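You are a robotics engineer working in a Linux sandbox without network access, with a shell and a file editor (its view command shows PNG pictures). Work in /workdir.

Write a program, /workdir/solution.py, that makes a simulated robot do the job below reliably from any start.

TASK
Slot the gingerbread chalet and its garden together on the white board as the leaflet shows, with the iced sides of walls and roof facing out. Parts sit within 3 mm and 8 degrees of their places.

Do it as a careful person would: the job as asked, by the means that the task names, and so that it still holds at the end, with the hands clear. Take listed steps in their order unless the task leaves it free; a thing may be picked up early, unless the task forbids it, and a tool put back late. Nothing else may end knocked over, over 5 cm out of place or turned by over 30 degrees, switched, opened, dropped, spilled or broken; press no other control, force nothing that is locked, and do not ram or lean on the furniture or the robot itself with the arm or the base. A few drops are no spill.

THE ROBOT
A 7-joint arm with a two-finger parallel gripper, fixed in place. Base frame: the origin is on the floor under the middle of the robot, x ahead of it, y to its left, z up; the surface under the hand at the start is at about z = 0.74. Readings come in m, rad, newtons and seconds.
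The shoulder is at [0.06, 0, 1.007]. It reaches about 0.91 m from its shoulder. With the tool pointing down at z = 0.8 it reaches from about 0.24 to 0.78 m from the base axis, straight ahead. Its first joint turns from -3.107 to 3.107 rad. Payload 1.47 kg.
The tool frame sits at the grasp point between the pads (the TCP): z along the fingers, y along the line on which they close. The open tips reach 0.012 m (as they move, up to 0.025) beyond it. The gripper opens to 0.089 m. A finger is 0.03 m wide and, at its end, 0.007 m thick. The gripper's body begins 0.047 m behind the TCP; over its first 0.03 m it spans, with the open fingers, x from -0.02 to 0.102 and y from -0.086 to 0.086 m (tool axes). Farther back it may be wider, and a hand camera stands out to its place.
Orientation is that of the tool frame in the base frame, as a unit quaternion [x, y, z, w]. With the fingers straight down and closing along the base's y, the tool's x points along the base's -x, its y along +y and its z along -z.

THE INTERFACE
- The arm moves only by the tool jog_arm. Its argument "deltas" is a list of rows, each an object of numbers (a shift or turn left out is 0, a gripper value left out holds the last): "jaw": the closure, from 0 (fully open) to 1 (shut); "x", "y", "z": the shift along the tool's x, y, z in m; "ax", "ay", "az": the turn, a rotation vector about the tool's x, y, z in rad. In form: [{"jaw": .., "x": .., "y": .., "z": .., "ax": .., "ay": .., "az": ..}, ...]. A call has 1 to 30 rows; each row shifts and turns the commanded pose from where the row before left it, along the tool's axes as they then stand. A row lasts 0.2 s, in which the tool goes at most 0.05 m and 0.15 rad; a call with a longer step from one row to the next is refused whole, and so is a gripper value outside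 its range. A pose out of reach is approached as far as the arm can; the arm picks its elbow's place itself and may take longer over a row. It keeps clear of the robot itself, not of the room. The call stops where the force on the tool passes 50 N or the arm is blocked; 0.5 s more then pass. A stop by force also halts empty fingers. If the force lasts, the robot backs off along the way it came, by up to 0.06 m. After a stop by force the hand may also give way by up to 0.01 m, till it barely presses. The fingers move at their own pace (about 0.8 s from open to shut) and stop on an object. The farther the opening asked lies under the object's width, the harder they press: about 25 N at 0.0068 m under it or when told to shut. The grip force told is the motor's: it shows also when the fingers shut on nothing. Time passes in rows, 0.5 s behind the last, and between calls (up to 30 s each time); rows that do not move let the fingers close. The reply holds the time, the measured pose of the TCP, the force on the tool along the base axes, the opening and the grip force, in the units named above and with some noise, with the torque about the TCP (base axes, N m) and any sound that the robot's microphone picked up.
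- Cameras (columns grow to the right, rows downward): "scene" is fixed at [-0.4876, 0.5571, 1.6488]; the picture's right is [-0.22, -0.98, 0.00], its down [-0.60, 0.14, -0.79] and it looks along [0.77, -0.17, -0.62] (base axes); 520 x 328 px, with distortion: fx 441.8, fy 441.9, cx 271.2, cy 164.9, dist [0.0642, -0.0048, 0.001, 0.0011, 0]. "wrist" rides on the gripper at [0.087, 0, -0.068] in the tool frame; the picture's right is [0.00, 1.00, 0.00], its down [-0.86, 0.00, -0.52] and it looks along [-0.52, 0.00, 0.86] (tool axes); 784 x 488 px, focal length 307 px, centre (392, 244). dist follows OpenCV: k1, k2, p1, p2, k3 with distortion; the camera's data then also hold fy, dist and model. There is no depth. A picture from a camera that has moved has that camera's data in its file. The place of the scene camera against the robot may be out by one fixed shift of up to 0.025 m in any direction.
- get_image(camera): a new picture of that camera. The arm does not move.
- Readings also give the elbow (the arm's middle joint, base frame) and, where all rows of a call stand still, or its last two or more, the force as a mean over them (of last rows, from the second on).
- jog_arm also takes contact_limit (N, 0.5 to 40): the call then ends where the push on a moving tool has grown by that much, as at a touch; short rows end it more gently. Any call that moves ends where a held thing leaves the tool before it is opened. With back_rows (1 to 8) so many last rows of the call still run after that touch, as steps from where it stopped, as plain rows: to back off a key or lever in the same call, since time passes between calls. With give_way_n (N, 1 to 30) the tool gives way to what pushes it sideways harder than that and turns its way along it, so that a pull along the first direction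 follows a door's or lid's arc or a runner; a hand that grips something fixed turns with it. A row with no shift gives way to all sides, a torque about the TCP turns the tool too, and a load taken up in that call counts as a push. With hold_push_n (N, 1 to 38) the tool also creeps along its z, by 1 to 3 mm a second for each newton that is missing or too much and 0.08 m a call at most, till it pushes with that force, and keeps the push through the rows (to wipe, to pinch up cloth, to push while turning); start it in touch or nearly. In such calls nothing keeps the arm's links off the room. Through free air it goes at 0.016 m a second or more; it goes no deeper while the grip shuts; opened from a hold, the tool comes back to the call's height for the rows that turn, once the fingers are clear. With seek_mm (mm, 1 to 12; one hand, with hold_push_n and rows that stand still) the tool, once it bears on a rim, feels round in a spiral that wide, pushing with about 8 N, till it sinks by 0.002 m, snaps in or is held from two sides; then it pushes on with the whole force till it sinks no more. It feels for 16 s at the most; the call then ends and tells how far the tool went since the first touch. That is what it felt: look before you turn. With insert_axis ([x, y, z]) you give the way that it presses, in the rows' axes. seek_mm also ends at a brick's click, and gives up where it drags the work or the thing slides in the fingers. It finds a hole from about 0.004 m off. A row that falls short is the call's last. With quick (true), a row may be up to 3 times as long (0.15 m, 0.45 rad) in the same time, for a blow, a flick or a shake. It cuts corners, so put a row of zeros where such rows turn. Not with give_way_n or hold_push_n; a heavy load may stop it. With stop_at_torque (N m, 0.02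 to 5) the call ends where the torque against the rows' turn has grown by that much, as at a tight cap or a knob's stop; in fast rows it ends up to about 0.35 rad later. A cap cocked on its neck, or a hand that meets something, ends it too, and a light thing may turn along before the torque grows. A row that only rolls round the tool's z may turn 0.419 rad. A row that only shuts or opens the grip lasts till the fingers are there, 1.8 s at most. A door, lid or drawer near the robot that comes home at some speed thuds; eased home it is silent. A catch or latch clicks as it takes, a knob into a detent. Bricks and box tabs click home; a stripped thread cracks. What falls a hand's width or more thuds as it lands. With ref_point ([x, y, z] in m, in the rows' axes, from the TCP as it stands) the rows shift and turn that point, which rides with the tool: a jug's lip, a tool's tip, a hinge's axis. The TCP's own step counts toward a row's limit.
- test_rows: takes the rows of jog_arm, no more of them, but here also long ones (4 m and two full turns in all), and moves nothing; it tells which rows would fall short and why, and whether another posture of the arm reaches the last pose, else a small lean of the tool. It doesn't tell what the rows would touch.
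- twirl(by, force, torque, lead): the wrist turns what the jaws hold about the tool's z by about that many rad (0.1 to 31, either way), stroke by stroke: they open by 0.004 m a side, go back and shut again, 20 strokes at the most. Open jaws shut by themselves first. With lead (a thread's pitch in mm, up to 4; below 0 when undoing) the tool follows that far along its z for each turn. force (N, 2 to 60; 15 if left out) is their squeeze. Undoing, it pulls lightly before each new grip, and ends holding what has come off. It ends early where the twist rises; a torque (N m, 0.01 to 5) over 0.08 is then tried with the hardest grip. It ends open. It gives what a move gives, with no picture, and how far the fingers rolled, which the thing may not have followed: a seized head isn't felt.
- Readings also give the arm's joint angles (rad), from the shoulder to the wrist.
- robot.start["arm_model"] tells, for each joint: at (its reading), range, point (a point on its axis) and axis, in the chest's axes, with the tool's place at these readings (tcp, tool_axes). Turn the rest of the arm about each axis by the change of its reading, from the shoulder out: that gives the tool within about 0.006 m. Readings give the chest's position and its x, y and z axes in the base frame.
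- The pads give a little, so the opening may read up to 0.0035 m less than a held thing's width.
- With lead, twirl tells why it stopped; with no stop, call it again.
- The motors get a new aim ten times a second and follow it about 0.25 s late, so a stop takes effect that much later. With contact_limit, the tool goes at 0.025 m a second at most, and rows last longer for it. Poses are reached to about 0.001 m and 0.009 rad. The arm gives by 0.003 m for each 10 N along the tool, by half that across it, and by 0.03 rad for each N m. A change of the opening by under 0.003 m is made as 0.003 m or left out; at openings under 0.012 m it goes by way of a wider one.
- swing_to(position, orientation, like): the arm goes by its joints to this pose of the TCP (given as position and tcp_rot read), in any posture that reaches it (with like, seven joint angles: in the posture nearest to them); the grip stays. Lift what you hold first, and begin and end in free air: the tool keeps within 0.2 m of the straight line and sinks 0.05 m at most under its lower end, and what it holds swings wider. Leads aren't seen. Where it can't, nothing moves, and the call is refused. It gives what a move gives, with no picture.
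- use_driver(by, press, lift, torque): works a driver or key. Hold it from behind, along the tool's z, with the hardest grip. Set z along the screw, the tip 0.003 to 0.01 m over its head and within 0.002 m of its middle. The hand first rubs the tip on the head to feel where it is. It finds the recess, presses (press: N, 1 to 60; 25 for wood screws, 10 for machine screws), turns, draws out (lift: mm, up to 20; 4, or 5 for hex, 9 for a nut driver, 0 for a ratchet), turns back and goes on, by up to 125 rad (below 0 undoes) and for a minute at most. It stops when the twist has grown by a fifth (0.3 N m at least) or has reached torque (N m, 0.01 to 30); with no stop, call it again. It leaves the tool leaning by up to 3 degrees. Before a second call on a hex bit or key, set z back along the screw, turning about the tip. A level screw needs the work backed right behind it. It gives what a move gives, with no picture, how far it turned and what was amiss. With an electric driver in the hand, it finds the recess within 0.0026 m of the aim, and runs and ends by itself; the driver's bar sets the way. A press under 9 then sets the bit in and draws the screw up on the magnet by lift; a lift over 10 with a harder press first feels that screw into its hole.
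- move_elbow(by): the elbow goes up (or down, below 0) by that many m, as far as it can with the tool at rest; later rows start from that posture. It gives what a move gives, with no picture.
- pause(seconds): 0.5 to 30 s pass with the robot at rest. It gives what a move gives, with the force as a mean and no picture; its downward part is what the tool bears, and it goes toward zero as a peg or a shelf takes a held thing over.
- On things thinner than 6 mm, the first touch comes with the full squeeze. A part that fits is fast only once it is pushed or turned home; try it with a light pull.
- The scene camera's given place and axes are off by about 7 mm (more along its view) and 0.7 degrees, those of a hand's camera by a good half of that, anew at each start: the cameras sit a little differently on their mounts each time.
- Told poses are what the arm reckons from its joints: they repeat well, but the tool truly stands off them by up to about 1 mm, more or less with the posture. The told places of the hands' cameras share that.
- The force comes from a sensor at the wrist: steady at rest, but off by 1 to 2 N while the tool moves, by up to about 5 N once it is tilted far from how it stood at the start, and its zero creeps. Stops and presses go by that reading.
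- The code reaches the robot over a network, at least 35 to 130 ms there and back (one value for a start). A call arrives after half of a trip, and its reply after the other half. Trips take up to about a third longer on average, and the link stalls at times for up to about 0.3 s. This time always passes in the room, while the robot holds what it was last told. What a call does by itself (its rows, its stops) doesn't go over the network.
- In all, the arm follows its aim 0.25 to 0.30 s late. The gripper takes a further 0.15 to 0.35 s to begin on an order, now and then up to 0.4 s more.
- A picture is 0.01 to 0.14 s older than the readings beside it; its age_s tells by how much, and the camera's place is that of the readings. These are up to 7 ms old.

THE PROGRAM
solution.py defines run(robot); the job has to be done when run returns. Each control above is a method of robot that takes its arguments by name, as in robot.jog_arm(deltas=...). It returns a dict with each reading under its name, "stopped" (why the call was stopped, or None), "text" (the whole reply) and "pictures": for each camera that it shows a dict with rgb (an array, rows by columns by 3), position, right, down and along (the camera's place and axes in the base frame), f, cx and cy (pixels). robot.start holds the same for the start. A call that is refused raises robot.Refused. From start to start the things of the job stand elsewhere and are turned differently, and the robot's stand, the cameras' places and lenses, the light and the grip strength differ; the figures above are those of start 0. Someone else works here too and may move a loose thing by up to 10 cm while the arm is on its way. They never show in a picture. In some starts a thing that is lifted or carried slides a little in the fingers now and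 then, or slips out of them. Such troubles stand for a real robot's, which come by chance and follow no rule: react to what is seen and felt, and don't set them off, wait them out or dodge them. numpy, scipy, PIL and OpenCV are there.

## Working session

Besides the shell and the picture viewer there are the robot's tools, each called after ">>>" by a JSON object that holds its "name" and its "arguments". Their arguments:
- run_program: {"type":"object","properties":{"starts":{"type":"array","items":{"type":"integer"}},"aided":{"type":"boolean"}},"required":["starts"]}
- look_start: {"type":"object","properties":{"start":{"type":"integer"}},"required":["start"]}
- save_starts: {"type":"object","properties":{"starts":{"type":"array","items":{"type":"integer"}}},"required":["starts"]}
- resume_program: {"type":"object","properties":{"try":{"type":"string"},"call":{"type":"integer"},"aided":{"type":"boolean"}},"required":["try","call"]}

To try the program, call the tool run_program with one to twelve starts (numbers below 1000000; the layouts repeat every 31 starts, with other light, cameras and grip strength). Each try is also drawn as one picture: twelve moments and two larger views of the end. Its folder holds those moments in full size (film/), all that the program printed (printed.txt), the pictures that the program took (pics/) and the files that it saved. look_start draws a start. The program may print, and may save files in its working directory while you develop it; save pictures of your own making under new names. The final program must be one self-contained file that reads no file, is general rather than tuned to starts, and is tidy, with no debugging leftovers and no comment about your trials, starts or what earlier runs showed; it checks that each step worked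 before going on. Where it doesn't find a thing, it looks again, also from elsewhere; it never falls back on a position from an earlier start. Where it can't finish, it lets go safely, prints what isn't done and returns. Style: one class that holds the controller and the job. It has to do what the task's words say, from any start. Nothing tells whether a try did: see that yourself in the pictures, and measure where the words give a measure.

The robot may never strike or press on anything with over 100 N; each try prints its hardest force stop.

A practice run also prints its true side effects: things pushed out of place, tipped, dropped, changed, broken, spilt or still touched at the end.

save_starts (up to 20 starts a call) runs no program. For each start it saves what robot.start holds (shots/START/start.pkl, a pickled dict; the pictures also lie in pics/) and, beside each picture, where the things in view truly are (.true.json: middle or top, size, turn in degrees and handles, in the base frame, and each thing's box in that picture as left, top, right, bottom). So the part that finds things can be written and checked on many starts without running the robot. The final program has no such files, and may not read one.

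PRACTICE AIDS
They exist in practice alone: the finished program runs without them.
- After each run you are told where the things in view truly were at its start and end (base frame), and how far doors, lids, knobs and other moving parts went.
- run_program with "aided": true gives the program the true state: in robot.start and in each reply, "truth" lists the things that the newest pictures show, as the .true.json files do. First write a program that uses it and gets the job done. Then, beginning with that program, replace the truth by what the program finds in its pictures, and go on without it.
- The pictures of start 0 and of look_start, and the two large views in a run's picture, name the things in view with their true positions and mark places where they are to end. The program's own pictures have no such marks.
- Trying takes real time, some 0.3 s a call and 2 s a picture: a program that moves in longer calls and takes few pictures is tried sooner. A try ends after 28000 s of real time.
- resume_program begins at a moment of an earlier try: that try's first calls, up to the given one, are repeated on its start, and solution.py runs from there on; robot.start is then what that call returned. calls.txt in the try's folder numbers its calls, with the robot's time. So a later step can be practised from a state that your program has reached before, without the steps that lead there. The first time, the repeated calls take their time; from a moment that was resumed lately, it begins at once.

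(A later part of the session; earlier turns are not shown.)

```bash
cd /workdir && cat src/07_kit.py src/08_fallen.py
```

```text
def handling(carrier, width, pinch, height, depths, spins, entry, guided, slides=(0,), short=0.0):
    """How a part is gripped and fitted, from millimetres.

    The fingers close to pinch under its width, reach one of the depths below the given height and may
    slide along it.  It looks the same in so many spins.  It meets its carrier at entry above its seat,
    stands by itself from guided above it on, and may be let go short of it if the fingers have no room."""
    return Record(carrier=carrier, width=width * MM, pinch=pinch * MM, point=UP * height * MM,
                  depths=np.array(depths) * MM, spins=spins, entry=entry * MM, guided=guided * MM,
                  slides=np.array(slides) * MM, short=short * MM)


HANDLING = dict(wall=handling("board", 8, 0.8, 52, (22, 13), 2, 9, 4.5),
                gable=handling("wall", 8, 0.8, 92, (33, 27), 2, 52, 20),
                plank=handling("gable", 30.7, 2.0, 8, (6.5,), 2, 9, 4.5, (0, -8, 8, -16, 16), 7),
                beam=handling("gable", 18, 1.9, 13, (6,), 2, 9, 4.5, (0, -8, 8, -16, 16), 3),
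                chimney=handling("beam", 21, 1.6, 27, (14, 9), 4, 9, 4.5, (0, -8, 8)),
                red_fir=handling("board", 6, 1.3, 64, (35, 28), 2, 9, 4.5),
                white_fir=handling("red_fir", 6, 1.3, 64, (13,), 2, 64, 25, short=16),
                toadstool=handling("board", 26, 1.8, 21.5, (11,), 24, 9, 4.5, (0, -8, 8)))
SMALL = dict(chimney=np.radians(86), toadstool=np.radians(73))
ICED, LONG, FIRS = ("wall", "gable"), ("plank", "beam"), ("red_fir", "white_fir")
RESTS = {**{kind: [(0, 0, 0)] for kind in LONG}, **{kind: [(PI / 2, 0, 0)] for kind in FIRS},
         **{kind: [(0, 0, 0), (0, tilt, 0), (PI, 0, 0)] for kind, tilt in SMALL.items()}}
LEANS = np.radians([0, 15, -15, 29, -29, 48, -48, 4, -4, 8, -8, 21, -21, 38, -38])
CELL, BRANCHES = 2 * MM, 39 * MM
TURNING = np.radians(55)
PAD_CORNER = np.array([-13, 0, 23.2]) * MM
KIT = ["wall_rack", "fir_rack", "plank", "plank", "plank", "plank", "beam", "chimney", "toadstool"]
LEAST_MERIT = dict(board=0.27, wall_rack=0.33, fir_rack=0.33, wall=0.2, gable=0.2, plank=0.2, beam=0.4, chimney=0.3,
                   red_fir=0.3, white_fir=0.3, toadstool=0.3)
LEAST_SUPPORT = dict(board=0.58, wall_rack=0.6, fir_rack=0.82)


def seat(x, y, z, yaw=0.0, slope=0.0):
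    return pose(np.array([x, y, z]) * MM, rot(0, slope, 0) @ rot(0, 0, yaw))


STEPS = [("side walls", "wall", [seat(s * WALL_X, HOUSE_Y, 0, s * PI / 2) for s in (-1, 1)]),
         ("gables", "gable", [seat(0, HOUSE_Y - GABLE_Y, 0), seat(0, HOUSE_Y + GABLE_Y, 0, PI)]),
         *[(f"{row} roof planks", "plank", [seat(s * x, HOUSE_Y, z, PI / 2, s * PITCH) for s in (-1, 1)])
           for row, (x, z) in zip(("lower", "upper"), PEGS)],
         ("ridge beam", "beam", [seat(0, HOUSE_Y, RIDGE_Z, PI / 2)]),
         ("chimney", "chimney", [seat(0, HOUSE_Y, RIDGE_Z + 13)]),
         ("red-dotted fir halves", "red_fir", [seat(s * 97, -62, 0) for s in (-1, 1)]),
         ("white-dotted fir halves", "white_fir", [seat(s * 97, -62, 0, PI / 2) for s in (-1, 1)]),
         ("toadstool", "toadstool", [seat(36, -72, 0)])]
SEATS = {kind: seats for _, kind, seats in STEPS}
PARKING = [seat(0, y, 0) for y in (-67.5, 22.5, 67.5)]
NUDGES = np.array([(0, 0), (1, 0), (-1, 0), (0, 0.9), (0, -0.9), (2, 0), (-2, 0)]) * MM


def middle(thing):
    return apply(thing.pose, thing.shape.middle)


def cloud(things):
    return np.vstack([apply(t.pose, t.shape.points) for t in things] + [np.zeros((0, 3))])


def same(one, other):
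    """Whether two sightings are of one thing."""
    return one.kind == other.kind and norm(middle(one) - middle(other)) < 7 * MM


def lifted(M, height):
    """The pose moved along its own z."""
    return M @ pose(UP * height)


def spins(kind):
    count = HANDLING[kind].spins
    return [rot(0, 0, 2 * PI * k / count) for k in range(count)]


def new_group(kind):
    """A thing with all that it holds at the outset; the thing itself comes last."""
    root = thing_of(kind, np.eye(4))
    return [thing_of(part, seat(*at), root, seat(*at)) for part, *at in RACKS.get(kind, [])] + [root]


def layouts(group):
    """The ways in which a group may be met on the table, each a list of things in a level frame."""
    root = group[-1]
    return [moved(group, resting(root.kind, rot(turn)).pose @ inv(root.pose))
            for turn in RESTS.get(root.kind, [(0, 0, 0)])[:2]]


def beyond(outline, point):
    """How far a point lies outside an outline, seen from above; below zero inside it."""
    return -cv2.pointPolygonTest(outline, (float(point[0]), float(point[1])), True)


def outline_gap(thing, points):
    """How near the points come to the thing, seen from above."""
    outline = cv2.convexHull(cloud([thing])[:, :2].astype(np.float32))
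    near = points[norm(level(points - middle(thing))) < thing.shape.radius + 0.05][::3]
    return min((beyond(outline, point) for point in near), default=0.05)


def slot_darkness(board, view):
    """How much darker than their surroundings the board's slots look at this pose."""
    slots = np.array([(s * x, y + dy, -1) for s in (-1, 1) for x, y, reach in ((WALL_X, HOUSE_Y, 18), (97, -62, 0))
                      for dy in (-reach, 0, reach)]) * MM
    shade = [np.log(pixels(view.smooth, project(view, apply(board, slots + offset))[0], 1) + 5)
             for offset in ([0, 0, 0], [0.016, 0.008, 0])]
    return np.mean(shade[1] - shade[0])


def icing_on(part, side, views, others):
    """On how many samples a face of a wall, gable or plank is seen, and whether it is piped with icing."""
    u, v = (w.ravel() for w in np.meshgrid(np.arange(-30, 30.1, 1.5), np.arange(-13.5, 13.6, 1.3)))
    if part.kind == "plank":
        points, normal, contrast = np.c_[u, v, np.full(u.size, 8.3)], UP, 2.5
    else:
        points, normal, contrast = np.c_[u, np.full(u.size, side * 4.3), 30 + 1.15 * v], np.array([0, side, 0]), 1.8
    points, best = apply(part.pose, points * MM), (0, False)
    for view in views:
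        facing = unit(view.camera[:3, 3] - points) @ part.pose[:3, :3] @ normal > 0.25
        shown = facing & in_sight(view, points, [part] + others)
        if shown.sum() > best[0]:
            blue = pixels(view.smooth, project(view, points[shown])[0], 2) + 8
            best = (int(shown.sum()), np.percentile(blue, 93) > contrast * np.percentile(blue, 25))
            icing_on.last = np.percentile(blue, 93) / np.percentile(blue, 25)  #DEV
    return best


def iced_side(part, views, others):
    """The side of a wall's or gable's y on which its icing is, or 0 if the views don't tell."""
    (count, iced), side = max((icing_on(part, side, views, others), side) for side in (-1, 1))
    return 0 if count < 680 else side if iced else -side


def upward(part):
    """The way in which a part is lifted: square to the face of a plank or beam, else straight up."""
    return part.pose[:3, 2] if part.kind in LONG else UP


def edge_grips(fir, slants):
    """The ways to take a fir that lies flat by the tips of its middle branches, with a corner of the pads."""
    for spin, side, slant in itertools.product(spins(fir.kind), (-1, 1), np.radians(slants)):
        R = rot(-slant, 0, 0) @ downward(-side * PI / 2)
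        corner = np.array([0, -1.6, 23 + np.clip(4.6 * np.tan(slant) - 7, 0, 23)]) * MM
        M = fir.pose @ pose(R=spin) @ pose(corner - R @ [-side * 15.2 * MM, 0, tip_length(BRANCHES)], R)
        if M[2, 2] < -0.45:
            yield 2 + 6 * (slant - 0.8) ** 2 * (slant < 1.2), M, BRANCHES


def grips(part):
    """The ways to take a part so that it can be fitted, each as cost, tool pose and width.

    From overhead the camera would not see the toadstool's peg."""
    way = HANDLING[part.kind]
    if part.kind in FIRS and part.pose[2, 2] < 0.7:
        yield from edge_grips(part, (30, 38, 46, 54, 62))
    point, tip = apply(part.pose, way.point), tip_length(way.width)
    for spin, pitch in itertools.product(spins(part.kind), np.radians(np.arange(-70, 71, 10))):
        R = part.pose[:3, :3] @ spin @ downward(0) @ rot(0, pitch, 0)
        x, y, z = upward(part) @ R
        if abs(y) > 0.2 or R[2, 2] > -0.45 or (abs(pitch) > 0.4 and part.kind not in SMALL):
            continue
        for (rank, depth), slide in itertools.product(enumerate(way.depths), way.slides):
            bite = (depth - slide * x - 15.5 * MM * abs(x)) / -z
            if bite > 4 * MM or (bite > 0 and part.kind not in SMALL):
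                cost = 3 * pitch ** 2 + 2 * abs(pitch) + 3 * (1 + z) + 10 * y ** 2
                cost += 0.3 * rank + abs(slide) / 0.025 + 8 * (part.kind == "toadstool" and pitch > 0.1)
                yield cost, pose(point + (bite - tip) * R[:, 2] - slide * R[:, 0], R), way.width


def rough_grips(part):
    """The ways to lift a loose part at all, each as cost, tool pose and width."""
    way, points = HANDLING[part.kind], cloud([part])
    if part.kind in FIRS:
        yield from edge_grips(part, (90, 75, 60, 45, 30))
    elif part.kind in LONG:
        for spin, slide, rise in itertools.product(spins(part.kind), np.arange(-48, 49, 12) * MM, (0, 2)):
            place = way.point + [slide, 0, tip_length(way.width) - way.depths[0] + rise * MM]
            yield (slide / 0.025) ** 2 + 2 * rise, part.pose @ pose(place, spin @ downward(0)), way.width
    if part.kind not in SMALL:
        return
    lying = abs(part.pose[2, 2]) < 0.7
    pitches = np.radians([0, 15, -15, 25, 40, 55])
    for heading, pitch, (rise, slide) in itertools.product(np.arange(36) * PI / 18, pitches,
                                                           ((0, 0), (4, 0), (2, -7), (2, 7))):
        R = downward(heading) @ rot(0, pitch, 0)
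        across = (points - middle(part)) @ R[:, 1]
        width = np.ptp(across)
        tips = middle(part) + (across.min() + width / 2) * R[:, 1] + 0.011 * R[:, 2] + slide * MM * R[:, 0]
        tips[2] = max(tips[2], points[:, 2].min() + (1.8 + 15.5 * abs(R[2, 0])) * MM) + rise * MM
        askew = (R[:, 1] @ part.pose[:3, 2 if lying else 0]) ** 2
        cost = 2 * pitch ** 2 + rise / 4 + abs(slide) / 7 + 1.5 * askew * lying + 12 * askew * (1 - askew)
        yield cost, pose(tips - tip_length(width) * R[:, 2], R), width


def steep(take):
    """Whether a small part would be seen so much from the side that its distance is hard to tell."""
    return take.part.kind in SMALL and take.grip[2, 2] > -0.9


def turning_grips(plank):
    """The ways to take a plank, leaning far over and with a corner of the pads, so that it can be turned over."""
    for spin in spins("plank"):
        R = spin @ downward(PI) @ rot(0, TURNING, 0)
        yield 0.0, plank.pose @ pose(spin @ [-0.025, 0, 0.0046] - R @ PAD_CORNER, R), HANDLING["plank"].width


def turning_path(spot):
    """Tool poses that stand such a plank on its far end, past upright, and let it pivot in the pads until it lies."""
    slopes, pitches = np.linspace(PI - 2 * TURNING, 0.2, 6), np.linspace(-TURNING, -0.43, 6)
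    return [spot @ pose(np.array([0.09 * np.cos(slope) - 0.065, 0, 0.09 * np.sin(slope) + 0.004]) - R @ PAD_CORNER, R)
            for slope, pitch in zip(slopes, pitches) for R in [downward(PI) @ rot(0, pitch, 0)]]


def squared(grip, kind):
    """A part's pose in the hand once the pads have lined it up."""
    normal = max((grip[:3, :3] @ spin[:, 1] for spin in spins(kind)), key=lambda n: n[1])
    if normal[1] < 0.97:
        return grip
    R = rot(np.cross(normal, [0, 1, 0])) @ grip[:3, :3]
    point = HANDLING[kind].point
    return pose(apply(grip, point) * [1, 0, 1] - R @ point, R)


def relief(things, centre, cells):
    """The heights of the things' tops on a square grid about a point of the table."""
    points = cloud(things)
    index = np.round((points[:, :2] - centre[:2]) / CELL).astype(int) + cells
    near = ((index >= 0) & (index <= 2 * cells)).all(1)
    heights = np.full((2 * cells + 1, 2 * cells + 1), centre[2], np.float32)
    np.maximum.at(heights, tuple(index[near].T), points[near, 2])
    return cv2.morphologyEx(heights, cv2.MORPH_CLOSE, np.ones((5, 5), np.uint8))


def settled(part, ground, centre, radius):
    """Frames in which a part that is given about its middle comes to rest on the things of the ground."""
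    places = grid_around(centre, round(radius / 2 / CELL) * 2 * CELL, 2 * CELL).swapaxes(0, 1)
    span, border = 2 * len(places) - 1, int(part.shape.radius / CELL) + 2
    windows = np.lib.stride_tricks.sliding_window_view(relief(ground, centre, span // 2 + border), (span, span))
    points = cloud([part])
    points = spread_out(points[points[:, 2] < -1.5 * MM], 90)
    if part.kind in LONG:
        yaws, leans = np.arange(48) * PI / 48, itertools.product(LEANS, LEANS[:7])
    elif abs(part.pose[2, 2]) < 0.9:
        yaws, leans = np.arange(0, 2 * PI, 0.007 / part.shape.radius), itertools.product(LEANS[:5], repeat=2)
    else:
        yaws, leans = np.arange(4) * PI / 8, [(0, 0)]
    leans = sorted(leans, key=norm)
    frames = np.tile(np.eye(4), (len(yaws), *places.shape[:2], 1, 1))
    frames[..., :3, 3] = places + UP
    for frame, yaw in zip(frames, yaws):
        for pitch, roll in leans:
            R = rot(0, 0, yaw) @ rot(0, pitch, 0) @ rot(roll, 0, 0)
            turned = (points @ R.T).astype(np.float32)
            i, j = np.round(turned[:, :2] / CELL).astype(int).T + border
            height = (windows[i, j, ::2, ::2] - turned[:, 2, None, None]).max(0)
            lower = height < frame[..., 2, 3] - 0.3 * MM
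            frame[lower, :3, :3], frame[lower, 2, 3] = R, height[lower]
    return frames[:, norm(places - centre) < radius].reshape(-1, 4, 4)


def fit_loose(part, frame, views, others):
    """Fits a part from a frame near its own; it counts as level unless it fits clearly better askew."""
    def refine(start, tilt, widths):
        return fit_edges(moved([part], start), start, views, [3 * MM] * 3 + [tilt, tilt, 0.1], widths, others)

    askew = refine(refine(frame, 0.1, [5 * MM, 3 * MM, 1.5 * MM]).frame, 0.1, [3 * MM, 1.5 * MM])
    up = askew.frame[:3, 2]
    if up[2] < (0.9 if part.kind in SMALL else 0.999):
        return askew
    flat = refine(pose(askew.frame[:3, 3], rot(np.cross(up, UP)) @ askew.frame[:3, :3]), 0.004, [3 * MM, 1.5 * MM])
    return flat if flat.support > askew.support - 0.08 else askew


def likely_frames(kind, views, centre, radius, others):
    """Pairs of a part given about its middle and a frame in which the colours suggest that it has come to rest."""
    near = [t for t in others if norm(level(middle(t) - centre)) < radius + t.shape.radius + SHAPES[kind].radius]
    low = [t for t in near if cloud([t])[:, 2].max() < centre[2] + 0.035]
    for turn, ground in itertools.product(RESTS.get(kind, []), [near, low][len(low) == len(near):]):
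        part = thing_of(kind, pose(-rot(turn) @ SHAPES[kind].middle, rot(turn)))
        frames = settled(part, ground, centre, radius)
        score = colour_scores(probes([part], 70, 5 * MM), frames, views)
        for _ in range(12):
            frame = frames[score.argmax()]
            if score.max() < 0.05:
                break
            score[(norm(frames[:, :3, 3] - frame[:3, 3]) < 7 * MM) & (abs(frames[:, :3, 0] @ frame[:3, 0]) > 0.95)] = 0
            yield part, frame


def detect_loose(kind, views, centre, radius, others, slots):
    """How sure the likeliest pose of a part is, and the part there; it may rest on other things or in a slot."""
    shown, best = [discounting(view, others) for view in views], (0.0, None)
    upright = thing_of(kind, pose(-SHAPES[kind].middle))
    starts = [(upright, slot @ inv(upright.pose)) for slot in slots]
    for part, frame in starts + list(likely_frames(kind, shown, centre, radius, others)):
        fit = fit_loose(part, frame, views, others)
        things = moved([part], fit.frame)
        enough = min(1.0, merit(things, shown, others, fit) / (0.5 * LEAST_MERIT[kind]))
        if enough * fit.support / 0.72 > best[0] and not any(same(things[0], t) for t in others):
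            best = (enough * fit.support / 0.72, things)
    return best
```

```bash
cd /workdir && cat src/10_motion.py
```

```text
SHOULDER = np.array([0.06, 0.0, 1.007])
TABLE_GUESS = 0.74
STRAIGHT = 0.645
ROOM = 4.5 * MM
SLANT = 0.06
SCATTER = 0.4 * MM


def azimuth(p):
    return np.arctan2(p[1] - SHOULDER[1], p[0] - SHOULDER[0])


def radius_of(p):
    return norm(level(p - SHOULDER))


def polar(az, radius, z):
    return np.array([SHOULDER[0] + radius * np.cos(az), SHOULDER[1] + radius * np.sin(az), z])


def lean_and_heading(R):
    """Splits tool axes into a lean (rotation vector) and the heading of the upright tool."""
    axis = np.array([R[1, 2], -R[0, 2], 0.0])
    lean = unit(axis) * np.arctan2(norm(axis), -R[2, 2])
    x = rot(-lean) @ R[:3, 0]
    return lean, np.arctan2(-x[1], -x[0])


def winding(M):
    """The heading counted from the outward direction; the last joint is centred at pi."""
    return (lean_and_heading(M)[1] - azimuth(M[:3, 3])) % (2 * PI)


def stretch(M):
    """Distance from the shoulder to the wrist at this tool pose; the arm is straight at 0.65."""
    flange = M[:3, 3] - 0.247 * M[:3, 2] - SHOULDER
    along = flange @ M[:3, 2]
    return np.hypot(along, norm(flange - along * M[:3, 2]) - 0.076)


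def within_reach(M):
    """The pose, drawn toward the robot as far as the arm needs."""
    while stretch(M) > STRAIGHT - 5 * MM and radius_of(M[:3, 3]) > 0.3:
        M = shifted(M, -2 * MM * unit(level(M[:3, 3] - SHOULDER)))
    return M


def cramp(M):
    """Above zero where the wrist comes too near the robot's body, or so near to straight that it may turn over."""
    flange = M[:3, 3] - 0.247 * M[:3, 2] - SHOULDER
    tilt = np.arctan2(M[:3, 2] @ unit(level(flange)), -M[2, 2])
    out, up = norm(level(flange)) - 0.076 * np.cos(tilt), flange[2] - 0.076 * np.sin(tilt)
    span = np.hypot(out, up)
    bend = 1.35 + np.arctan2(up, out) - np.arccos(np.clip((span + 0.0347 / span) / 0.7024, -1, 1)) - tilt
    nearest = min(radius_of(p) for p in apply(M, [(0, 0, -0.25), (0.1, 0, -0.07)]))
    return max((0.22 - nearest) / 0.05, (0.3 - bend) / 0.15)


def strain(M):
    """How awkward a tool pose is for the arm; infinite if it is out of reach."""
    if stretch(M) > STRAIGHT:
        return np.inf
    return sum(max(0.0, x) ** 2 for x in ((stretch(M) - 0.61) / 0.025, (abs(winding(M) - PI) - 2.0) / 0.55, cramp(M)))


def trespass(M, area):
    """A cost for a hand that sticks out of the area that is known to be clear."""
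    corners = apply(M, list(itertools.product((-0.04, 0.11), (-0.06, 0.06), (-0.06,))))
    return (max(0.0, *(beyond(area, corner) - 0.04 for corner in corners)) / 0.05) ** 2


def cheapest(plans):
    return min(filter(None, plans), key=lambda plan: plan.cost, default=None)


class Trouble(Exception):
    """A step did not work out."""


class Astray(Trouble):
    """A thing is not where it was."""

    def __init__(self, thing):
        super().__init__(f"the {thing.kind} is not where it was")
        self.thing = thing


class ChaletBuilder:
    def __init__(self, robot):
        self.robot, self.arm = robot, robot.start["arm_model"]
        self.things, self.board, self.missing, self.vacant = [], None, [], []
        self.held = self.grip = self.origin = None
        self.note(robot.start)
        self.aim, self.doubt = self.tool.copy(), SCATTER ** 2
        self.mount = inv(self.tool) @ self.told_camera(robot.start["pictures"]["wrist"])
        self.mount_error = np.eye(4)
        self.table = TABLE_GUESS
        self.white, self.surveyed = None, False

    # ------------------------------------------------------------------ moving

    def note(self, reply):
        self.reply = reply
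        self.note_tool(pose(reply["position"], Rotation.from_quat(reply["tcp_rot"]).as_matrix()))
        self.opening, self.squeeze = reply["opening"], reply["finger_force"]
        self.force = np.array(reply.get("mean force", reply["ft_force"]))
        self.joints = np.array(reply["joint angles"])

    def note_tool(self, M):
        self.tool = M
        if self.held is not None:
            self.held.pose = M @ self.grip

    def rows(self, path, step, turn):
        """Rows that lead from the commanded pose through the poses of the path, and where each ends."""
        rows, ends, at = [], [], self.aim
        for goal in path:
            shift, spin = goal[:3, 3] - at[:3, 3], rotvec(inv(at) @ goal)
            count = max(1, int(np.ceil(max(norm(shift) / step, norm(spin) / turn) - 1e-6)))
            for _ in range(count):
                rows.append(dict(zip(("x", "y", "z", "ax", "ay", "az"),
                                     map(float, np.r_[shift @ at[:3, :3], spin] / count))))
                at = pose(at[:3, 3] + shift / count, at[:3, :3] @ rot(spin / count))
                ends.append(at)
        return rows, ends

    def move(self, *path, step=0.04, turn=0.14, limit=None, settle=0):
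        """Follows the path; False if a touch, a lost part or the arm's reach ended it early."""
        rows, ends = self.rows(path, step, turn)
        length = sum(norm([r["x"], r["y"], r["z"]]) + 0.2 * norm([r["ax"], r["ay"], r["az"]]) for r in rows)
        rows += [{}] * settle
        options = {} if limit is None else dict(contact_limit=float(limit))
        for first in range(0, len(rows), 30):
            self.note(self.robot.jog_arm(deltas=rows[first:first + 30], **options))
            if self.reply["stopped"] or "out of reach" in self.reply["text"]:
                self.log('EARLY', self.reply["stopped"], [l for l in self.reply["text"].split('\n') if 'reach' in l], self.joints, self.opening * 1000, self.squeeze)  #DEV
                self.aim, self.doubt = self.tool.copy(), MM ** 2
                return False
        self.follow(ends[-1], length)
        return True

    def follow(self, aim, length):
        """Keeps the reckoned command true: it drifts on long ways, while each landing only scatters about it."""
        self.doubt += 4e-6 * length
        gain = self.doubt / (self.doubt + SCATTER ** 2)
        self.aim, self.doubt = aim @ twist(gain * untwist(inv(aim) @ self.tool)), self.doubt * (1 - gain)

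    def set_jaw(self, opening):
        self.note(self.robot.jog_arm(deltas=[dict(jaw=float(np.clip(1 - opening / FULL, 0, 1)))]))

    def rest(self):
        self.note(self.robot.pause(seconds=0.5))

    def creep(self, goal, way, limit, leeway=0.0):
        """Goes along the way to the goal in short steps until the push passes the limit; returns what is left.

        At a slanting touch it steps aside, within the leeway, instead of going on."""
        def left(M):
            return (goal[:3, 3] - M[:3, 3]) @ way

        self.rest()
        free, asides, first = self.force, 0, goal[:3, 3]
        for _ in range(2 * int(left(self.tool) / MM) + 12):
            if norm(self.force - free) > 0.4:
                self.rest()
            load = self.force - free
            push = -load @ way
            side = load + push * way
            self.log('  creep', left(self.tool) * 1000, (goal[:3, 3] - self.tool[:3, 3] - left(self.tool) * way) * 1000, load, self.squeeze, 'm' * ('mean force' in self.reply))  #DEV
            if norm(load) < 0.4:
                free = free + 0.2 * load
            if left(self.tool) < 0.3 * MM:
                break
            aside = shifted(goal, 0.45 * MM * unit(side))
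            if asides < 3 and norm(side) > max(0.45, 0.25 * push) and norm(aside[:3, 3] - first) < leeway:
                goal, step, asides = aside, 0.0, asides + 1
            elif push > limit:
                break
            else:
                step, asides = 0.9 * MM, 0
            if not self.move(shifted(goal, way * (step - left(self.aim)))):
                break
        return left(self.tool)

    def hang(self, M):
        """How far the hand and what it holds reach below the TCP at this pose."""
        points = [hand_corners(M, self.opening)]
        if self.held is not None:
            points.append(apply(M @ self.grip, self.held.shape.points))
        return M[2, 3] - np.vstack(points)[:, 2].min()

    def safe_height(self, goal):
        """The height at which the hand can go from here to the goal over everything on the table."""
        top = cloud(without(self.things, [self.held]))[:, 2].max(initial=self.table + 0.105)
        return top + 0.025 + max(self.hang(self.aim), self.hang(goal))

    def route(self, goal, height):
        """Up and round the robot to above the goal; the last joint never passes its stop."""
        start = self.aim
        (lean0, _), (lean1, _) = lean_and_heading(start), lean_and_heading(goal)
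        turn0, turn1 = winding(start), winding(goal)
        if abs(self.joints[6]) > PI / 2:
            turn0 = PI - self.joints[6] + wrap(turn0 - PI + self.joints[6])
        a, b = (np.array([azimuth(M[:3, 3]), radius_of(M[:3, 3]), max(M[2, 3], height), turn, *lean])
                for M, turn, lean in ((start, turn0, lean0), (goal, turn1, lean1)))
        d = b - a
        count = int(np.ceil(max(np.hypot(d[0] * max(a[1], b[1]), norm(d[1:3])) / 0.039,
                                (abs(d[0] + d[3]) + norm(d[4:])) / 0.135, 1)))
        return [within_reach(pose(polar(*s[:3]), rot(s[4:]) @ downward(s[0] + s[3])))
                for s in a + np.linspace(0, 1, count + 1)[:, None] * d]

    def travel(self, goal, roughly=False):
        """Goes over everything to above the goal, by way of the plain posture if the arm's joints run out."""
        for fresh_posture in (False, True):
            if fresh_posture:
                self.take_posture()
            if self.move(*self.route(goal, self.safe_height(goal)), settle=2):
                return
            if self.reply["stopped"]:
                raise Trouble("the arm was stopped on its way")
        if not roughly:
            raise Trouble("the arm does not get there")

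    def descend(self, goal):
        """Goes to a pose that should be free, stopping at a touch."""
        if not self.move(goal, step=0.01, limit=4, settle=1):
            raise Trouble("something is in the way")

    def tool_at(self, joints):
        """The tool's pose at these joint angles."""
        M = pose(self.reply["chest position"])
        for point, axis, turn in zip(self.arm["point"], self.arm["axis"], joints - self.arm["at"]):
            M = M @ pose(point, rot(turn * np.array(axis))) @ pose(-np.array(point))
        return M @ pose(self.arm["tcp"], np.transpose(self.arm["tool_axes"]))

    def take_posture(self):
        """Swings the arm, a little at a time and with the hand kept high, to its plain posture with the elbow up."""
        self.move(within_reach(shifted(self.aim, UP * max(0.0, self.table + 0.33 - self.aim[2, 3]))))
        plain = np.array([azimuth(self.tool[:3, 3]), -0.2, 0.0, 1.96, 0.0, 1.39, 0.0])
        shares = np.linspace(0, 1, int(np.abs(plain - self.joints).max() / 0.5) + 2)[1:, None]
        paths = [self.joints + shares * (plain - self.joints) - np.sin(PI * shares) * np.eye(7)[1] * back
                 for back in (0.0, 0.2, 0.4, 0.6)]
        for joints in max(paths, key=lambda path: min(self.table + 0.26, *(self.tool_at(q)[2, 3] for q in path))):
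            goal = self.tool_at(joints)
            with contextlib.suppress(self.robot.Refused):
                self.note(self.robot.swing_to(position=goal[:3, 3].tolist(), like=joints.tolist(),
                                              orientation=Rotation.from_matrix(goal[:3, :3]).as_quat().tolist()))
            self.log('  swung', joints, self.joints, self.tool[:3, 3])  #DEV
        self.aim, self.doubt = self.tool.copy(), MM ** 2
        self.log('POSTURE', self.joints)  #DEV

    def mind_posture(self):
        """Goes back to the plain posture if the elbow or the wrist has wandered far from it."""
        if abs(wrap(self.joints[0] - azimuth(self.tool[:3, 3]))) > 1.0 or self.joints[5] < 0:
            self.take_posture()

    def log(self, *a):  #DEV
        with open('log.txt', 'a') as f:  #DEV
            print(self.reply['t'], *[np.round(x, 2) if isinstance(x, (np.ndarray, float)) else x for x in a], file=f)  #DEV

    def versus(self, thing):  #DEV
        names = dict(wall='side wall', gable='gable', plank='plank', beam='beam', red_fir='red-dot', white_fir='white-dot', chimney='chimney', toadstool='toadstool', board='board')  #DEV
        true = [t for t in self.truth or [] if names.get(thing.kind, '?') in t['name']]  #DEV
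        if not true: return '?'  #DEV
        t = min(true, key=lambda t: norm(middle(thing) - t['centre']))  #DEV
        return f"err {np.round((middle(thing) - t['centre']) * 1000, 1)} tilt {t['tilt']} yaw {t['yaw']}"  #DEV
```

```bash
cd /workdir && cat src/20_look.py
```

```text
    # ------------------------------------------------------------------ seeing

    @staticmethod
    def told_camera(picture):
        u, _, v = np.linalg.svd(np.c_[picture["right"], picture["down"], picture["along"]])
        return pose(picture["position"], u @ v)

    def look(self):
        reply = self.robot.get_image(camera="wrist")
        self.truth = reply.get('truth')  #DEV
        picture = reply["pictures"]["wrist"]
        self.note_tool(self.told_camera(picture) @ inv(self.mount))
        view = make_view(picture, self.tool @ self.mount @ self.mount_error, self.tool, self.opening)
        if self.white is None:
            self.white = white_of(view)
        self.shots = getattr(self, 'shots', 0) + 1  #DEV
        __import__('pickle').dump(dict(rgb=view.rgb, f=view.f, cx=view.centre[0], cy=view.centre[1], camera=view.camera, tool=self.tool, opening=self.opening, white=self.white, truth=self.truth, things=[(t.kind, t.pose, t is self.held, t.base and t.base.kind) for t in self.things]), open(f'view{self.shots:03d}.pkl', 'wb'))  #DEV
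        self.log('view', self.shots)  #DEV
        return read_colours(view, self.white)

    def look_at(self, point, distance, turn, tilt):
        """A view of the point from that far; tilt 0 keeps the tool upright, more tilt looks further outward."""
        while True:
            R = downward(azimuth(point) + turn) @ rot(0, tilt, 0)
            goal = within_reach(pose(point - distance * R @ self.mount[:3, 2] - R @ self.mount[:3, 3], R))
            if tilt < 0.15 or cramp(goal) < 0.3:
                break
            tilt -= 0.1
        self.mind_posture()
        self.travel(goal, roughly=True)
        return self.look()

    def close_views(self, point):
        """Views of a place from all four sides, as far as the arm gets there."""
        return [self.look_at(point, 0.27, turn, tilt)
                for turn, tilt in ((PI / 2, 0.05), (PI, 0.0), (PI, 1.0), (1.5 * PI, 0.05))]

    def group(self, thing):
        """The thing with all that is slotted together with it; the rack or board comes last."""
        root = thing.base or thing
        return [t for t in self.things if t.base is root] + [root]

    def shift(self, things, change):
        for thing in things:
            thing.pose = change @ thing.pose

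    def board_sightings(self):
        """Rough places of the board, from the fixed camera and then from a sweep of the wrist camera."""
        for az in (None, -1.0, -0.3, 0.4, 1.1, 1.8):
            if az is None:
                picture = self.robot.get_image(camera="scene")["pictures"]["scene"]
                view = make_view(picture, self.told_camera(picture))
            else:
                view = self.look_at(polar(az, 0.45, self.table), 0.45, PI, 0.45)
            for score, frame in detect([resting("board")], [read_colours(view, white_of(view))],
                                       polar(0, 0, self.table), 0.75, [], 4, 0.01)[:2]:
                if score > LEAST_MERIT["board"]:
                    yield np.r_[frame[:2, 3], self.table]

    def find_board(self):
        """Looks at the board from above and tells its front from its back by the slots."""
        layout = [resting("board")]
        for place in self.board_sightings():
            for distance, turn in ((0.30, PI), (0.36, PI / 2)):
                self.white = None
                view = self.look_at(place, distance, turn, 0.2)
                for score, frame in detect(layout, [view], place, 0.15, [], 3, 0.01)[:1]:
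                    ways = [frame @ layout[0].pose @ pose(R=rot(0, 0, yaw)) for yaw in (0, PI)]
                    self.log('board', score, [round(slot_darkness(M, view), 2) for M in ways])  #DEV
                    if score > LEAST_MERIT["board"]:
                        self.board = thing_of("board", max(ways, key=lambda M: slot_darkness(M, view)))
                        self.things = [self.board]
                        return view
        raise Trouble("the board is not in sight")

    def calibrate(self, views):
        """Finds how the camera really sits on the hand from the views that show the board."""
        sightings = []
        for view in views:
            fit = fit_edges([self.board], self.board.pose, [view], [0.012] * 3 + [0.02] * 3,
                            [0.02, 0.014, 0.007, 0.003, MM])
            fit = fit_edges(moved([self.board], fit.change), fit.frame, [view], [0.02] * 3 + [0.05] * 3, [MM, MM])
            fit.seen = inv(view.camera) @ fit.frame
            if fit.count > 120 and fit.support > 0.6:
                sightings.append((view.camera, fit))
        if len(sightings) < 4:
            raise Trouble("too few views show the board")
        error, board, misfit = hand_eye(sightings, self.board.pose)
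        self.log('calibrated', untwist(error) * 1000, misfit)  #DEV
        if np.median(misfit) > 2.5:
            raise Trouble("the views of the board disagree")
        self.mount_error = self.mount_error @ error
        for view in views:
            view.camera = view.camera @ error
        self.board.pose = board
        self.table = board[2, 3] - 16.5 * MM

    def survey(self):
        """Calibrates the camera and finds all the parts."""
        views = [self.find_board()]
        centre = self.board.pose[:3, 3]
        az = azimuth(centre)
        for point, distance, turn, tilt in ((centre, 0.24, 1.5 * PI, 0.0),
                                            (polar(az - 0.4, 0.52, self.table), 0.38, 1.5 * PI, 0.45),
                                            (polar(az - 0.75, 0.50, self.table), 0.38, PI, 0.55),
                                            (centre, 0.24, PI / 2, 0.45),
                                            (polar(az + 0.35, 0.52, self.table), 0.38, PI / 2, 0.45),
                                            (polar(az + 0.65, 0.48, self.table), 0.38, PI, 0.55),
                                            (polar(az - 0.1, 0.60, self.table), 0.38, PI, 0.7)):
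            views.append(self.look_at(point, distance, turn, tilt))
        self.calibrate(views)
        self.missing = [new_group(kind) for kind in KIT]
        self.search(views, centre, 0.65, first=True)
        self.sweep()
        self.read_icing(self.things, views)
        self.surveyed = True
        for t in self.things: self.log(t.kind, middle(t), self.versus(t))  #DEV

    def candidates(self, group, views, centre, radius):
        """Where the views suggest that a missing group is: (merit, its things), the best first."""
        kind, found = group[-1].kind, []
        rise = 3 * MM if kind in SMALL else 0.0
        keep = 4 if len(group) > 1 else 14 if radius > 0.2 else 6
        for layout in layouts(group):
            for score, frame in detect(layout, views, np.r_[centre[:2], self.table + rise], radius, self.things,
                                       keep, 1.5 * MM + 1.5 * rise):
                things = moved(layout, frame)
                if not any(t.kind == kind and norm(middle(t) - middle(things[-1])) < 0.028 for t in self.things):
                    found.append((score / LEAST_MERIT[kind], things))
        return sorted(found, key=lambda entry: -entry[0])

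    def adopt(self, group, things):
        """Counts a missing group as found where these things were seen."""
        self.shift(group, things[-1].pose @ inv(group[-1].pose))
        self.things += group
        self.missing = without(self.missing, [group])

    def free_slots(self, kind):
        """The racks, each with its slots in which a part of this kind could be stood."""
        for rack in (t for t in self.things if t.kind == ("fir_rack" if kind in FIRS else "wall_rack")):
            slots = PARKING if kind in SMALL else [seat(*at) for part, *at in RACKS[rack.kind] if part == kind]
            yield rack, [s for s in slots if all(norm(t.seat[:3, 3] - s[:3, 3]) > 0.03 for t in self.group(rack)[:-1])]

    def find_part(self, part, views, place, radius):
        """How sure the views are of a missing part near a place, and the part there; it may have slid into a slot."""
        bases = [*self.free_slots(part.kind), (self.board, self.open_seats(part.kind))] if self.surveyed else []
        slots = [(base, s) for base, seats in bases for s in seats if norm(apply(base.pose, s[:3, 3]) - place) < 0.2]
        score, things = detect_loose(part.kind, views, place, radius, self.things, [base.pose @ s for base, s in slots])
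        part.base, part.seat = None, None
        if score > 1:
            part.face_down = part.kind == "plank" and not icing_on(things[0], 1, views, self.things)[1]
            self.log('  face down', part.face_down, getattr(icing_on, 'last', 0))  #DEV
            for base, s in slots:
                off = inv(base.pose @ s) @ things[0].pose
                if norm(off[:3, 3]) < 2.2 * MM and off[2, 2] > 0.997 and not part.face_down:
                    part.base, part.seat = base, s
        return score, things

    def confirm(self, group, place, radius):
        """Looks closely about a place, and again at what shows there off the middle; True if the group is found."""
        root = group[-1]
        for last in (False, True):
            place = np.r_[place[:2], self.table]
            views = self.close_views(place + UP * 0.02)
            if root.kind in HANDLING:
                score, things = self.find_part(root, views, place, radius)
            else:
                score, things = (self.candidates(group, views, place, radius) + [(0.0, None)])[0]
            self.log('  confirm', root.kind, score, things and middle(things[-1]), things and things[-1].pose[2, :3], things and self.versus(things[-1]), root.base and root.base.kind)  #DEV
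            centred = last or score < 0.4 or norm(level(middle(things[-1]) - place)) < 0.04
            if score > 1 and (centred or root.kind not in SMALL):
                self.adopt(group, things)
                self.read_icing([root], views)
                return True
            if centred:
                return False
            place, radius = middle(things[-1]), 0.04

    def search(self, views, centre, radius, first=False):
        """Searches the views for the missing things; all but clear first sightings of big things get a closer look."""
        for group in list(self.missing):
            kind, tried = group[-1].kind, []
            for score, things in self.candidates(group, views, centre, radius):
                place = middle(things[-1])
                if score < 0.35 or len(tried) >= (3 if first else 1):
                    break
                if any(norm(place - other) < 0.04 for other in tried):
                    continue
                self.log('search', kind, score, place)  #DEV
                tried.append(place)
                if first and score > 1.25 and kind not in SMALL:
                    self.adopt(group, things)
                    break
                if self.confirm(group, place, 0.06):
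                    break

    def sweep(self):
        """Looks over the whole table, piece by piece, and then all round the house, as long as something is missing."""
        az = azimuth(self.board.pose[:3, 3])
        for offset, (radius, tilt) in itertools.product((-0.4, 0.1, -0.9, 0.6, 1.1, -1.4), ((0.7, 0.9), (0.36, 0.3))):
            if self.missing:
                point = polar(np.clip(az + offset, -1.7, 1.7), radius, self.table)
                self.search([self.look_at(point, 0.33, PI + side, tilt) for side in (-0.4, 0.4)], point, 0.3)
        for x, y in ((0, -0.07), (0.1, 0.025), (0, 0.12), (-0.1, 0.025)):
            for group in list(self.missing):
                self.confirm(group, apply(self.board.pose, [x, y, 0]), 0.12)

    def read_icing(self, parts, views):
        """Turns each wall and gable in the rack, as it is known, so that its iced face is on its -y side."""
        unread = [t for t in parts if t.kind in ICED and t.base is not self.board]
        for aside in (None, 0.09, -0.09):
            if aside is not None and unread:
                rack = (unread[0].base or unread[0]).pose
                turn = (np.arctan2(rack[1, 1], rack[0, 1]) - azimuth(rack[:3, 3]) - PI / 2) % PI + PI / 2
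                views = [self.look_at(apply(rack, [aside, 0, 0.02]), 0.3, turn, -0.15)]
            for part in list(unread):
                side = iced_side(part, views, without(self.things, [part]))
                self.log('icing', part.kind, side, [(icing_on(part, s, views, without(self.things, [part]))[0], round(float(getattr(icing_on, 'last', 0)), 1)) for s in (-1, 1)])  #DEV
                if side:
                    part.pose = part.pose @ pose(R=rot(0, 0, PI * (side > 0)))
                    unread = without(unread, [part])

    def track(self, thing, views):
        """Refines where a thing is, with its group; False if the views don't show it near there."""
        group = self.group(thing)
        kind, others, frame = group[-1].kind, without(self.things, group), pose(middle(group[-1]))
        rise = 0.2 * MM if kind in SMALL else 0.7 * MM
        for reach, margin in ((5 * MM, 0.0), (14 * MM, 0.1)):
            fit = fit_edges(group, frame, views, [reach / 2, reach / 2, rise, 0.003, 0.003, 6 * reach],
                            [reach, reach / 2, 2 * MM, MM], others)
            if kind in LEAST_SUPPORT:
                there = fit.count > 60 and fit.support > LEAST_SUPPORT[kind] + margin
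            else:
                shown = [discounting(view, others) for view in views]
                there = (fit.support > 0.6 + margin
                         and merit(moved(group, fit.change), shown, others, fit) > 0.4 * LEAST_MERIT[kind])
            self.log('track', kind, untwist(inv(frame) @ fit.frame) * 1000, fit.count, fit.support, there)  #DEV
            if there:
                self.shift(group, fit.change)
                return True
        return False

    def relocate(self, thing):
        """Counts a thing that is no longer where it was as missing and looks for it."""
        group = self.group(thing)
        self.things = without(self.things, group)
        self.missing.append(group)
        if not self.confirm(group, middle(group[-1]), 0.15):
            self.sweep()

    def measure_grip(self, view, first):
        """Refines how the held part sits in the fingers, in which it may have slid or turned."""
        part, others = self.held, without(self.things, [self.held])
        frame = self.tool @ pose(UP * (tip_length(self.opening) - 0.008))

        def fit(x, z, turn, spread, widths):
            start = frame @ twist([x, 0, z, 0, turn, 0])
            model = thing_of(part.kind, start @ inv(frame) @ self.tool @ self.grip)
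            found = fit_edges([model], start, [view], spread, widths, others)
            slide = np.abs(untwist(inv(frame) @ found.frame)) @ [20, 0, 10, 0, 0, 0]
            found.pose, found.score, found.slide = found.change @ model.pose, found.support + found.crosswise, slide
            return found

        by_edges = self.opening > 2 * HANDLING[part.kind].width
        roll = 0.04 if part.kind == "toadstool" or by_edges else 0.006
        pitch = 0.04 if part.kind in SMALL or by_edges else 0.015
        best = fit(0, 0, 0, [0.6 * MM, 0.7 * MM, 0.4 * MM, roll, pitch, 0.008 + 0.03 * by_edges] if first
                   else [0.2 * MM, 0.3 * MM, MM, roll, pitch, 0.004], [2 * MM, MM, MM])
        self.log('grip', untwist(inv(frame) @ best.frame) * 1000, best.count, best.support, best.crosswise, best.swell * 1000)  #DEV
        if best.score < 1.55:
            slid = max((fit(*start, [3 * MM, 0.7 * MM, 3 * MM, roll, 0.05, 0.008], [4 * MM, 2 * MM, MM, MM])
                        for start in itertools.product((0, -0.005, 0.005), (0, -0.005, 0.005, 0.01), (0, -0.1, 0.1))),
                       key=lambda f: f.score - f.slide)
            self.log('  slid?', untwist(inv(frame) @ slid.frame) * 1000, slid.support, slid.crosswise, slid.swell * 1000, slid.score - slid.slide > best.score + 0.15)  #DEV
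            if slid.score - slid.slide > best.score + 0.15:
                best = slid
        part.pose, self.grip = best.pose, inv(self.tool) @ best.pose

    def measure_seat(self, view, kind, base, place):
        """Where a seat of the board or rack is, going by the parts that carry a part of this kind."""
        if not self.track(base, [view]):
            raise Astray(base)
        frame = base.pose @ place
        carriers = [t for t in self.things if t.base is base and t.kind == HANDLING[kind].carrier
                    and norm(t.pose[:3, 3] - frame[:3, 3]) < 0.11]
        if not carriers:
            return frame
        fit = fit_edges(carriers, frame, [view], [0.5 * MM] * 3 + [0.004] * 3, [1.5 * MM, MM],
                        without(self.things, carriers))
        self.log('anchor', untwist(inv(frame) @ fit.frame) * 1000, fit.count, fit.support)  #DEV
        return fit.frame

    def sits(self, part, frame, views, support, allowance):
        """Whether the views show a part down in its seat at this frame."""
        way, others = HANDLING[part.kind], without(self.things, [part])
        starts = [lifted(frame, height) for height in np.arange(0, max(way.guided, way.short) + 5 * MM, 3 * MM)]
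        fits = [fit_edges([thing_of(part.kind, M)], M, views, [MM, MM, 2 * MM, 0.03, 0.03, 0.015],
                          [3 * MM, 2 * MM, MM], others) for M in starts]
        fit = max(fits, key=lambda f: f.support - 10 * abs((inv(frame) @ f.frame)[2, 3]))
        self.log('  misfit', part.kind, untwist(inv(frame) @ fit.frame) * 1000, fit.count, [round(float(f.support), 2) for f in fits], self.versus(thing_of(part.kind, frame)))  #DEV
        off = untwist(inv(frame) @ fit.frame)
        return fit.support > support and off[2] < allowance and norm(off[3:5]) < allowance / 0.045
```

```bash
cd /workdir && cat src/30_plan.py
```

```text
    # ------------------------------------------------------------------ planning

    def outline_with(self, extra):
        """The outline, seen from above, round the things, the places where planks lay and some extra points."""
        points = np.vstack([cloud(self.things)[::5], *extra] + [spot[:3, 3] for spot in self.vacant])
        return cv2.convexHull(points[:, :2].astype(np.float32))

    def clear_area(self):
        """The area between the robot and the things, where nothing unknown stands."""
        return self.outline_with([SHOULDER])

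    def crowding(self, M, opening, points, axis, least):
        """A cost for the hand's nearness to the points as it comes along the axis; infinite if it won't fit."""
        low = hand_corners(M, opening)[:, 2] - self.table
        if low.min() < 0.5 * MM or low[16:].min() < 4 * MM:
            return np.inf
        gap = 1.0
        for back in [0 * axis, 0.015 * axis, 0.04 * axis] + [SLANT * axis + 0.03 * UP] * int(axis[2] < 0.95):
            gap = min(gap, clearance(shifted(M, back), opening, points))
            if gap < least:
                return np.inf
        return (max(0.0, 4 * MM - gap) / (2 * MM)) ** 2

    def comes_free(self, part, axis):
        """Whether nothing hangs over a part in this direction."""
        points = cloud([part])
        points = spread_out(points[(points - middle(part)) @ axis > 0], 60) + 6 * MM * axis
        return unhidden(middle(part) + axis, points, without(self.things, [part])).all()

    def takes(self, part, options):
        """Those of the grips that have room to take the part and to draw it out, roughly the best first."""
        area, around = self.clear_area(), cloud(self.things)
        around = around[norm(around - middle(part)) < 0.18]
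        straight = [upward(part)] * int(self.comes_free(part, upward(part)))
        options = [(cost + strain(M) + trespass(M, area), M, width) for cost, M, width in options]
        for cost, M, width in sorted((option for option in options if option[0] < np.inf), key=lambda option: option[0]):
            for axis in straight + [-M[:3, 2]] * int(part.kind in SMALL and M[2, 2] > -0.9):
                crowding = self.crowding(M, width + 2 * ROOM, around, axis, MM)
                if crowding < np.inf and self.comes_free(part, axis):
                    yield Record(part=part, cost=cost, crowding=crowding, grip=inv(M) @ part.pose, width=width, axis=axis)
                    break

    def best_takes(self, part, options):
        return sorted(itertools.islice(self.takes(part, options), 12), key=lambda take: take.cost + take.crowding)

    def plan(self, part, base, seats):
        """The best way to take the part to one of the seats of the board or rack, or None."""
        way, area, scene = HANDLING[part.kind], self.clear_area(), cloud(without(self.things, [part]))
        turns = [np.eye(3)] if part.kind in ICED else spins(part.kind)[::2 if part.kind == "toadstool" else 1]
        ends = [(place, pose(R=turn), frame, scene[(norm(scene - frame[:3, 3]) < 0.2) & (scene[:, 2] > frame[2, 3] - 0.04)])
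                for place in seats for frame in [base.pose @ place] for turn in turns]
        best, least_rest = Record(cost=np.inf), 0.0
        for take in self.takes(part, () if part.face_down else grips(part)):
            if take.cost + least_rest >= best.cost:
                break
            puts = [frame @ turn @ inv(take.grip) for _, turn, frame, _ in ends]
            totals = [take.cost + take.crowding + strain(put) + trespass(put, area)
                      + steep(take) * (6 if base is self.board else 2 * abs(put[:3, 1] @ base.pose[:3, 0])) for put in puts]
            for k in np.argsort(totals):
                place, turn, frame, near = ends[k]
                if totals[k] + least_rest >= best.cost:
                    break
                for short in np.arange(0, way.short + MM / 2, MM):
                    rest = self.crowding(shifted(puts[k], frame[:3, 2] * short), take.width + 2 * ROOM, near,
                                         frame[:3, 2], 0.4 * MM)
                    if rest < np.inf:
                        rest = min(rest, 1.5) + 2.5 * short / way.entry
                        if totals[k] + rest < best.cost:
                            least_rest = 0.8 * rest if way.short else 0.0
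                            best = Record(cost=totals[k] + rest, take=take, base=base, seat=place, turn=turn, short=short)
                        break
        return best if best.cost < np.inf else None

    def plan_parking(self, part):
        """The best way to stand a loose part in a free slot of a rack, or None."""
        return cheapest(self.plan(part, rack, slots) for rack, slots in self.free_slots(part.kind)
                        if slots and part.base is None)

    def plan_onward(self, part):
        """The best way to take a part to its seat, or else to a rack, out of which it comes more easily."""
        direct = self.plan(part, self.board, self.open_seats(part.kind))
        parking = self.plan_parking(part) if direct is None or direct.cost > 7.5 else None
        if parking:
            parking.cost += 4
        return cheapest([direct, parking])

    def prospect(self, part):
        """A cost for getting on with a loose part from where it is, straight away or else by lifting it out."""
        if part.face_down:
            ways = [take.cost + take.crowding for take in self.takes(part, turning_grips(part))]
        else:
            ways = [plan.cost for plan in [self.plan_onward(part)] if plan]
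        ways = ways or [25 + take.cost + take.crowding for take in itertools.islice(self.takes(part, rough_grips(part)), 1)]
        return min(ways, default=np.inf)

    def spots(self, part):
        """Level frames on which a part may be laid: where planks lay before, or on the emptied rack of the walls."""
        racks = [t.pose for t in self.things if t.kind == "wall_rack" and len(self.group(t)) == 1 and part.kind in LONG]
        return [frame @ pose(R=rot(0, 0, k * PI / 4)) for frame in self.vacant + racks for k in range(8)]

    def room_to_lay(self, part, M, path, width):
        """A cost for laying the part at this pose with the hand on this path; infinite if there is no room."""
        laid, points, area = thing_of(part.kind, M), cloud(without(self.things, [part])), self.clear_area()
        points = points[norm(points - M[:3, 3]) < 0.25]
        cost = max(strain(put) + trespass(put, area) for put in path)
        beside = points[points[:, 2] > cloud([laid])[:, 2].min() + 2 * MM]
        if cost == np.inf or outline_gap(laid, beside) < (0.03 if part.kind in SMALL else 0.01):
            return np.inf
        return cost + max(self.crowding(put, width + 2 * ROOM, points, UP, 0.5 * MM) for put in path)

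    def plan_stopover(self, part):
        """A take, and a pose on a free spot from which the part can go on; None if there is none."""
        start, onward = part.pose, self.plan_onward(part)
        best = (onward.cost - 2 if onward else np.inf, None)
        for take in self.best_takes(part, rough_grips(part))[:1 if onward else None]:
            R = np.eye(3) if part.kind in LONG else start[:3, :3]
            if R[2, 2] < -0.5:
                R = rot((start @ inv(take.grip))[:3, 1]) @ R
            for spot in self.spots(part):
                part.pose = spot @ resting(part.kind, R).pose
                cost = self.room_to_lay(part, part.pose, [part.pose @ inv(take.grip)], take.width)
                if cost < best[0]:
                    best = min(best, (cost + self.prospect(part), (take, part.pose)), key=lambda option: option[0])
            part.pose = start
            if best[1]:
                return best[1]

    def plan_turnover(self, plank):
        """A take, a spot and the hand's path over it for turning a plank face up; None if there is none."""
        for take in self.best_takes(plank, turning_grips(plank)):
            cost, spot = min(((self.room_to_lay(plank, spot, turning_path(spot), take.width), spot)
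                              for spot in self.spots(plank)), key=lambda option: option[0], default=(np.inf, None))
            if cost < np.inf:
                return take, spot

    def small_ones_by(self, part, gap):
        """The loose small parts that stand on the part or within the gap of it."""
        return [t for t in without(self.things, [part])
                if t.kind in SMALL and t.base is None and outline_gap(part, cloud([t])) < gap]

    def fingering(self, part, shift):
        """A pose, leaning as little as may be, in which the closed tips rest on the middle of a lying part."""
        skin, points, options = cloud([part]), cloud(without(self.things, [part])), []
        top = np.r_[middle(part)[:2], skin[norm(level(skin - middle(part))) < 8 * MM, 2].max()]
        yaw = np.arctan2(part.pose[1, 0] - part.pose[0, 1], part.pose[0, 0] + part.pose[1, 1])
        points = points[norm(points - top) < 0.32]
        for turn, lean in itertools.product(np.arange(8) * PI / 4, np.radians(np.r_[10:55:5, -10:-55:-5])):
            R = downward(yaw + turn) @ rot(lean, 0, 0)
            tips = hand_corners(pose(R=R), 0.0)[:16]
            M = pose(top - tips[np.argsort(tips[:, 2])[:2]].mean(0), R)
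            options.append((abs(lean) + 1.5 * abs(np.sin(turn)) + strain(shifted(M, UP * 0.02)), M))
        best = (np.inf, None)
        for cost, M in sorted(options, key=lambda option: option[0]):
            for share, axis in ((0, -M[:3, 2]), (0.5, -M[:3, 2]), (1, UP)):
                if cost < best[0]:
                    cost += self.crowding(shifted(M, share * shift), 0.0, points, axis, 2 * MM)
            best = min(best, (cost, M), key=lambda option: option[0])
        return best[1]

    def plan_drag(self, part):
        """A shift over free ground, among the other things, that makes a lying part easier to take; or None."""
        start, points, heights = part.pose, cloud(without(self.things, [part])), cloud([part])[:, 2]
        if heights.max() > self.table + 0.045 or np.ptp(heights) > 0.028:
            return None
        points = points[(points[:, 2] > heights.min() + 2 * MM) & (points[:, 2] < heights.max() + 4 * MM)]
        inward, best = unit(level(SHOULDER - middle(part))), (self.prospect(part) - 1, None)
        least, ground = min(outline_gap(part, points), 0.008), self.outline_with([])
        for angle in sorted(np.arange(-7, 9) * PI / 8, key=abs):
            for steps in range(1, 13):
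                shift = 0.01 * steps * rot(0, 0, angle) @ inward
                part.pose = shifted(start, shift)
                if outline_gap(part, points) < least - MM or beyond(ground, middle(part)) > 0 or 0.15 * steps > best[0]:
                    break
                cost = self.prospect(part) + 0.15 * steps if steps % 2 == 0 else np.inf
                part.pose = start
                if cost < best[0] and self.fingering(part, shift) is not None:
                    best = (cost, shift)
        part.pose = start
        return best[1]
```

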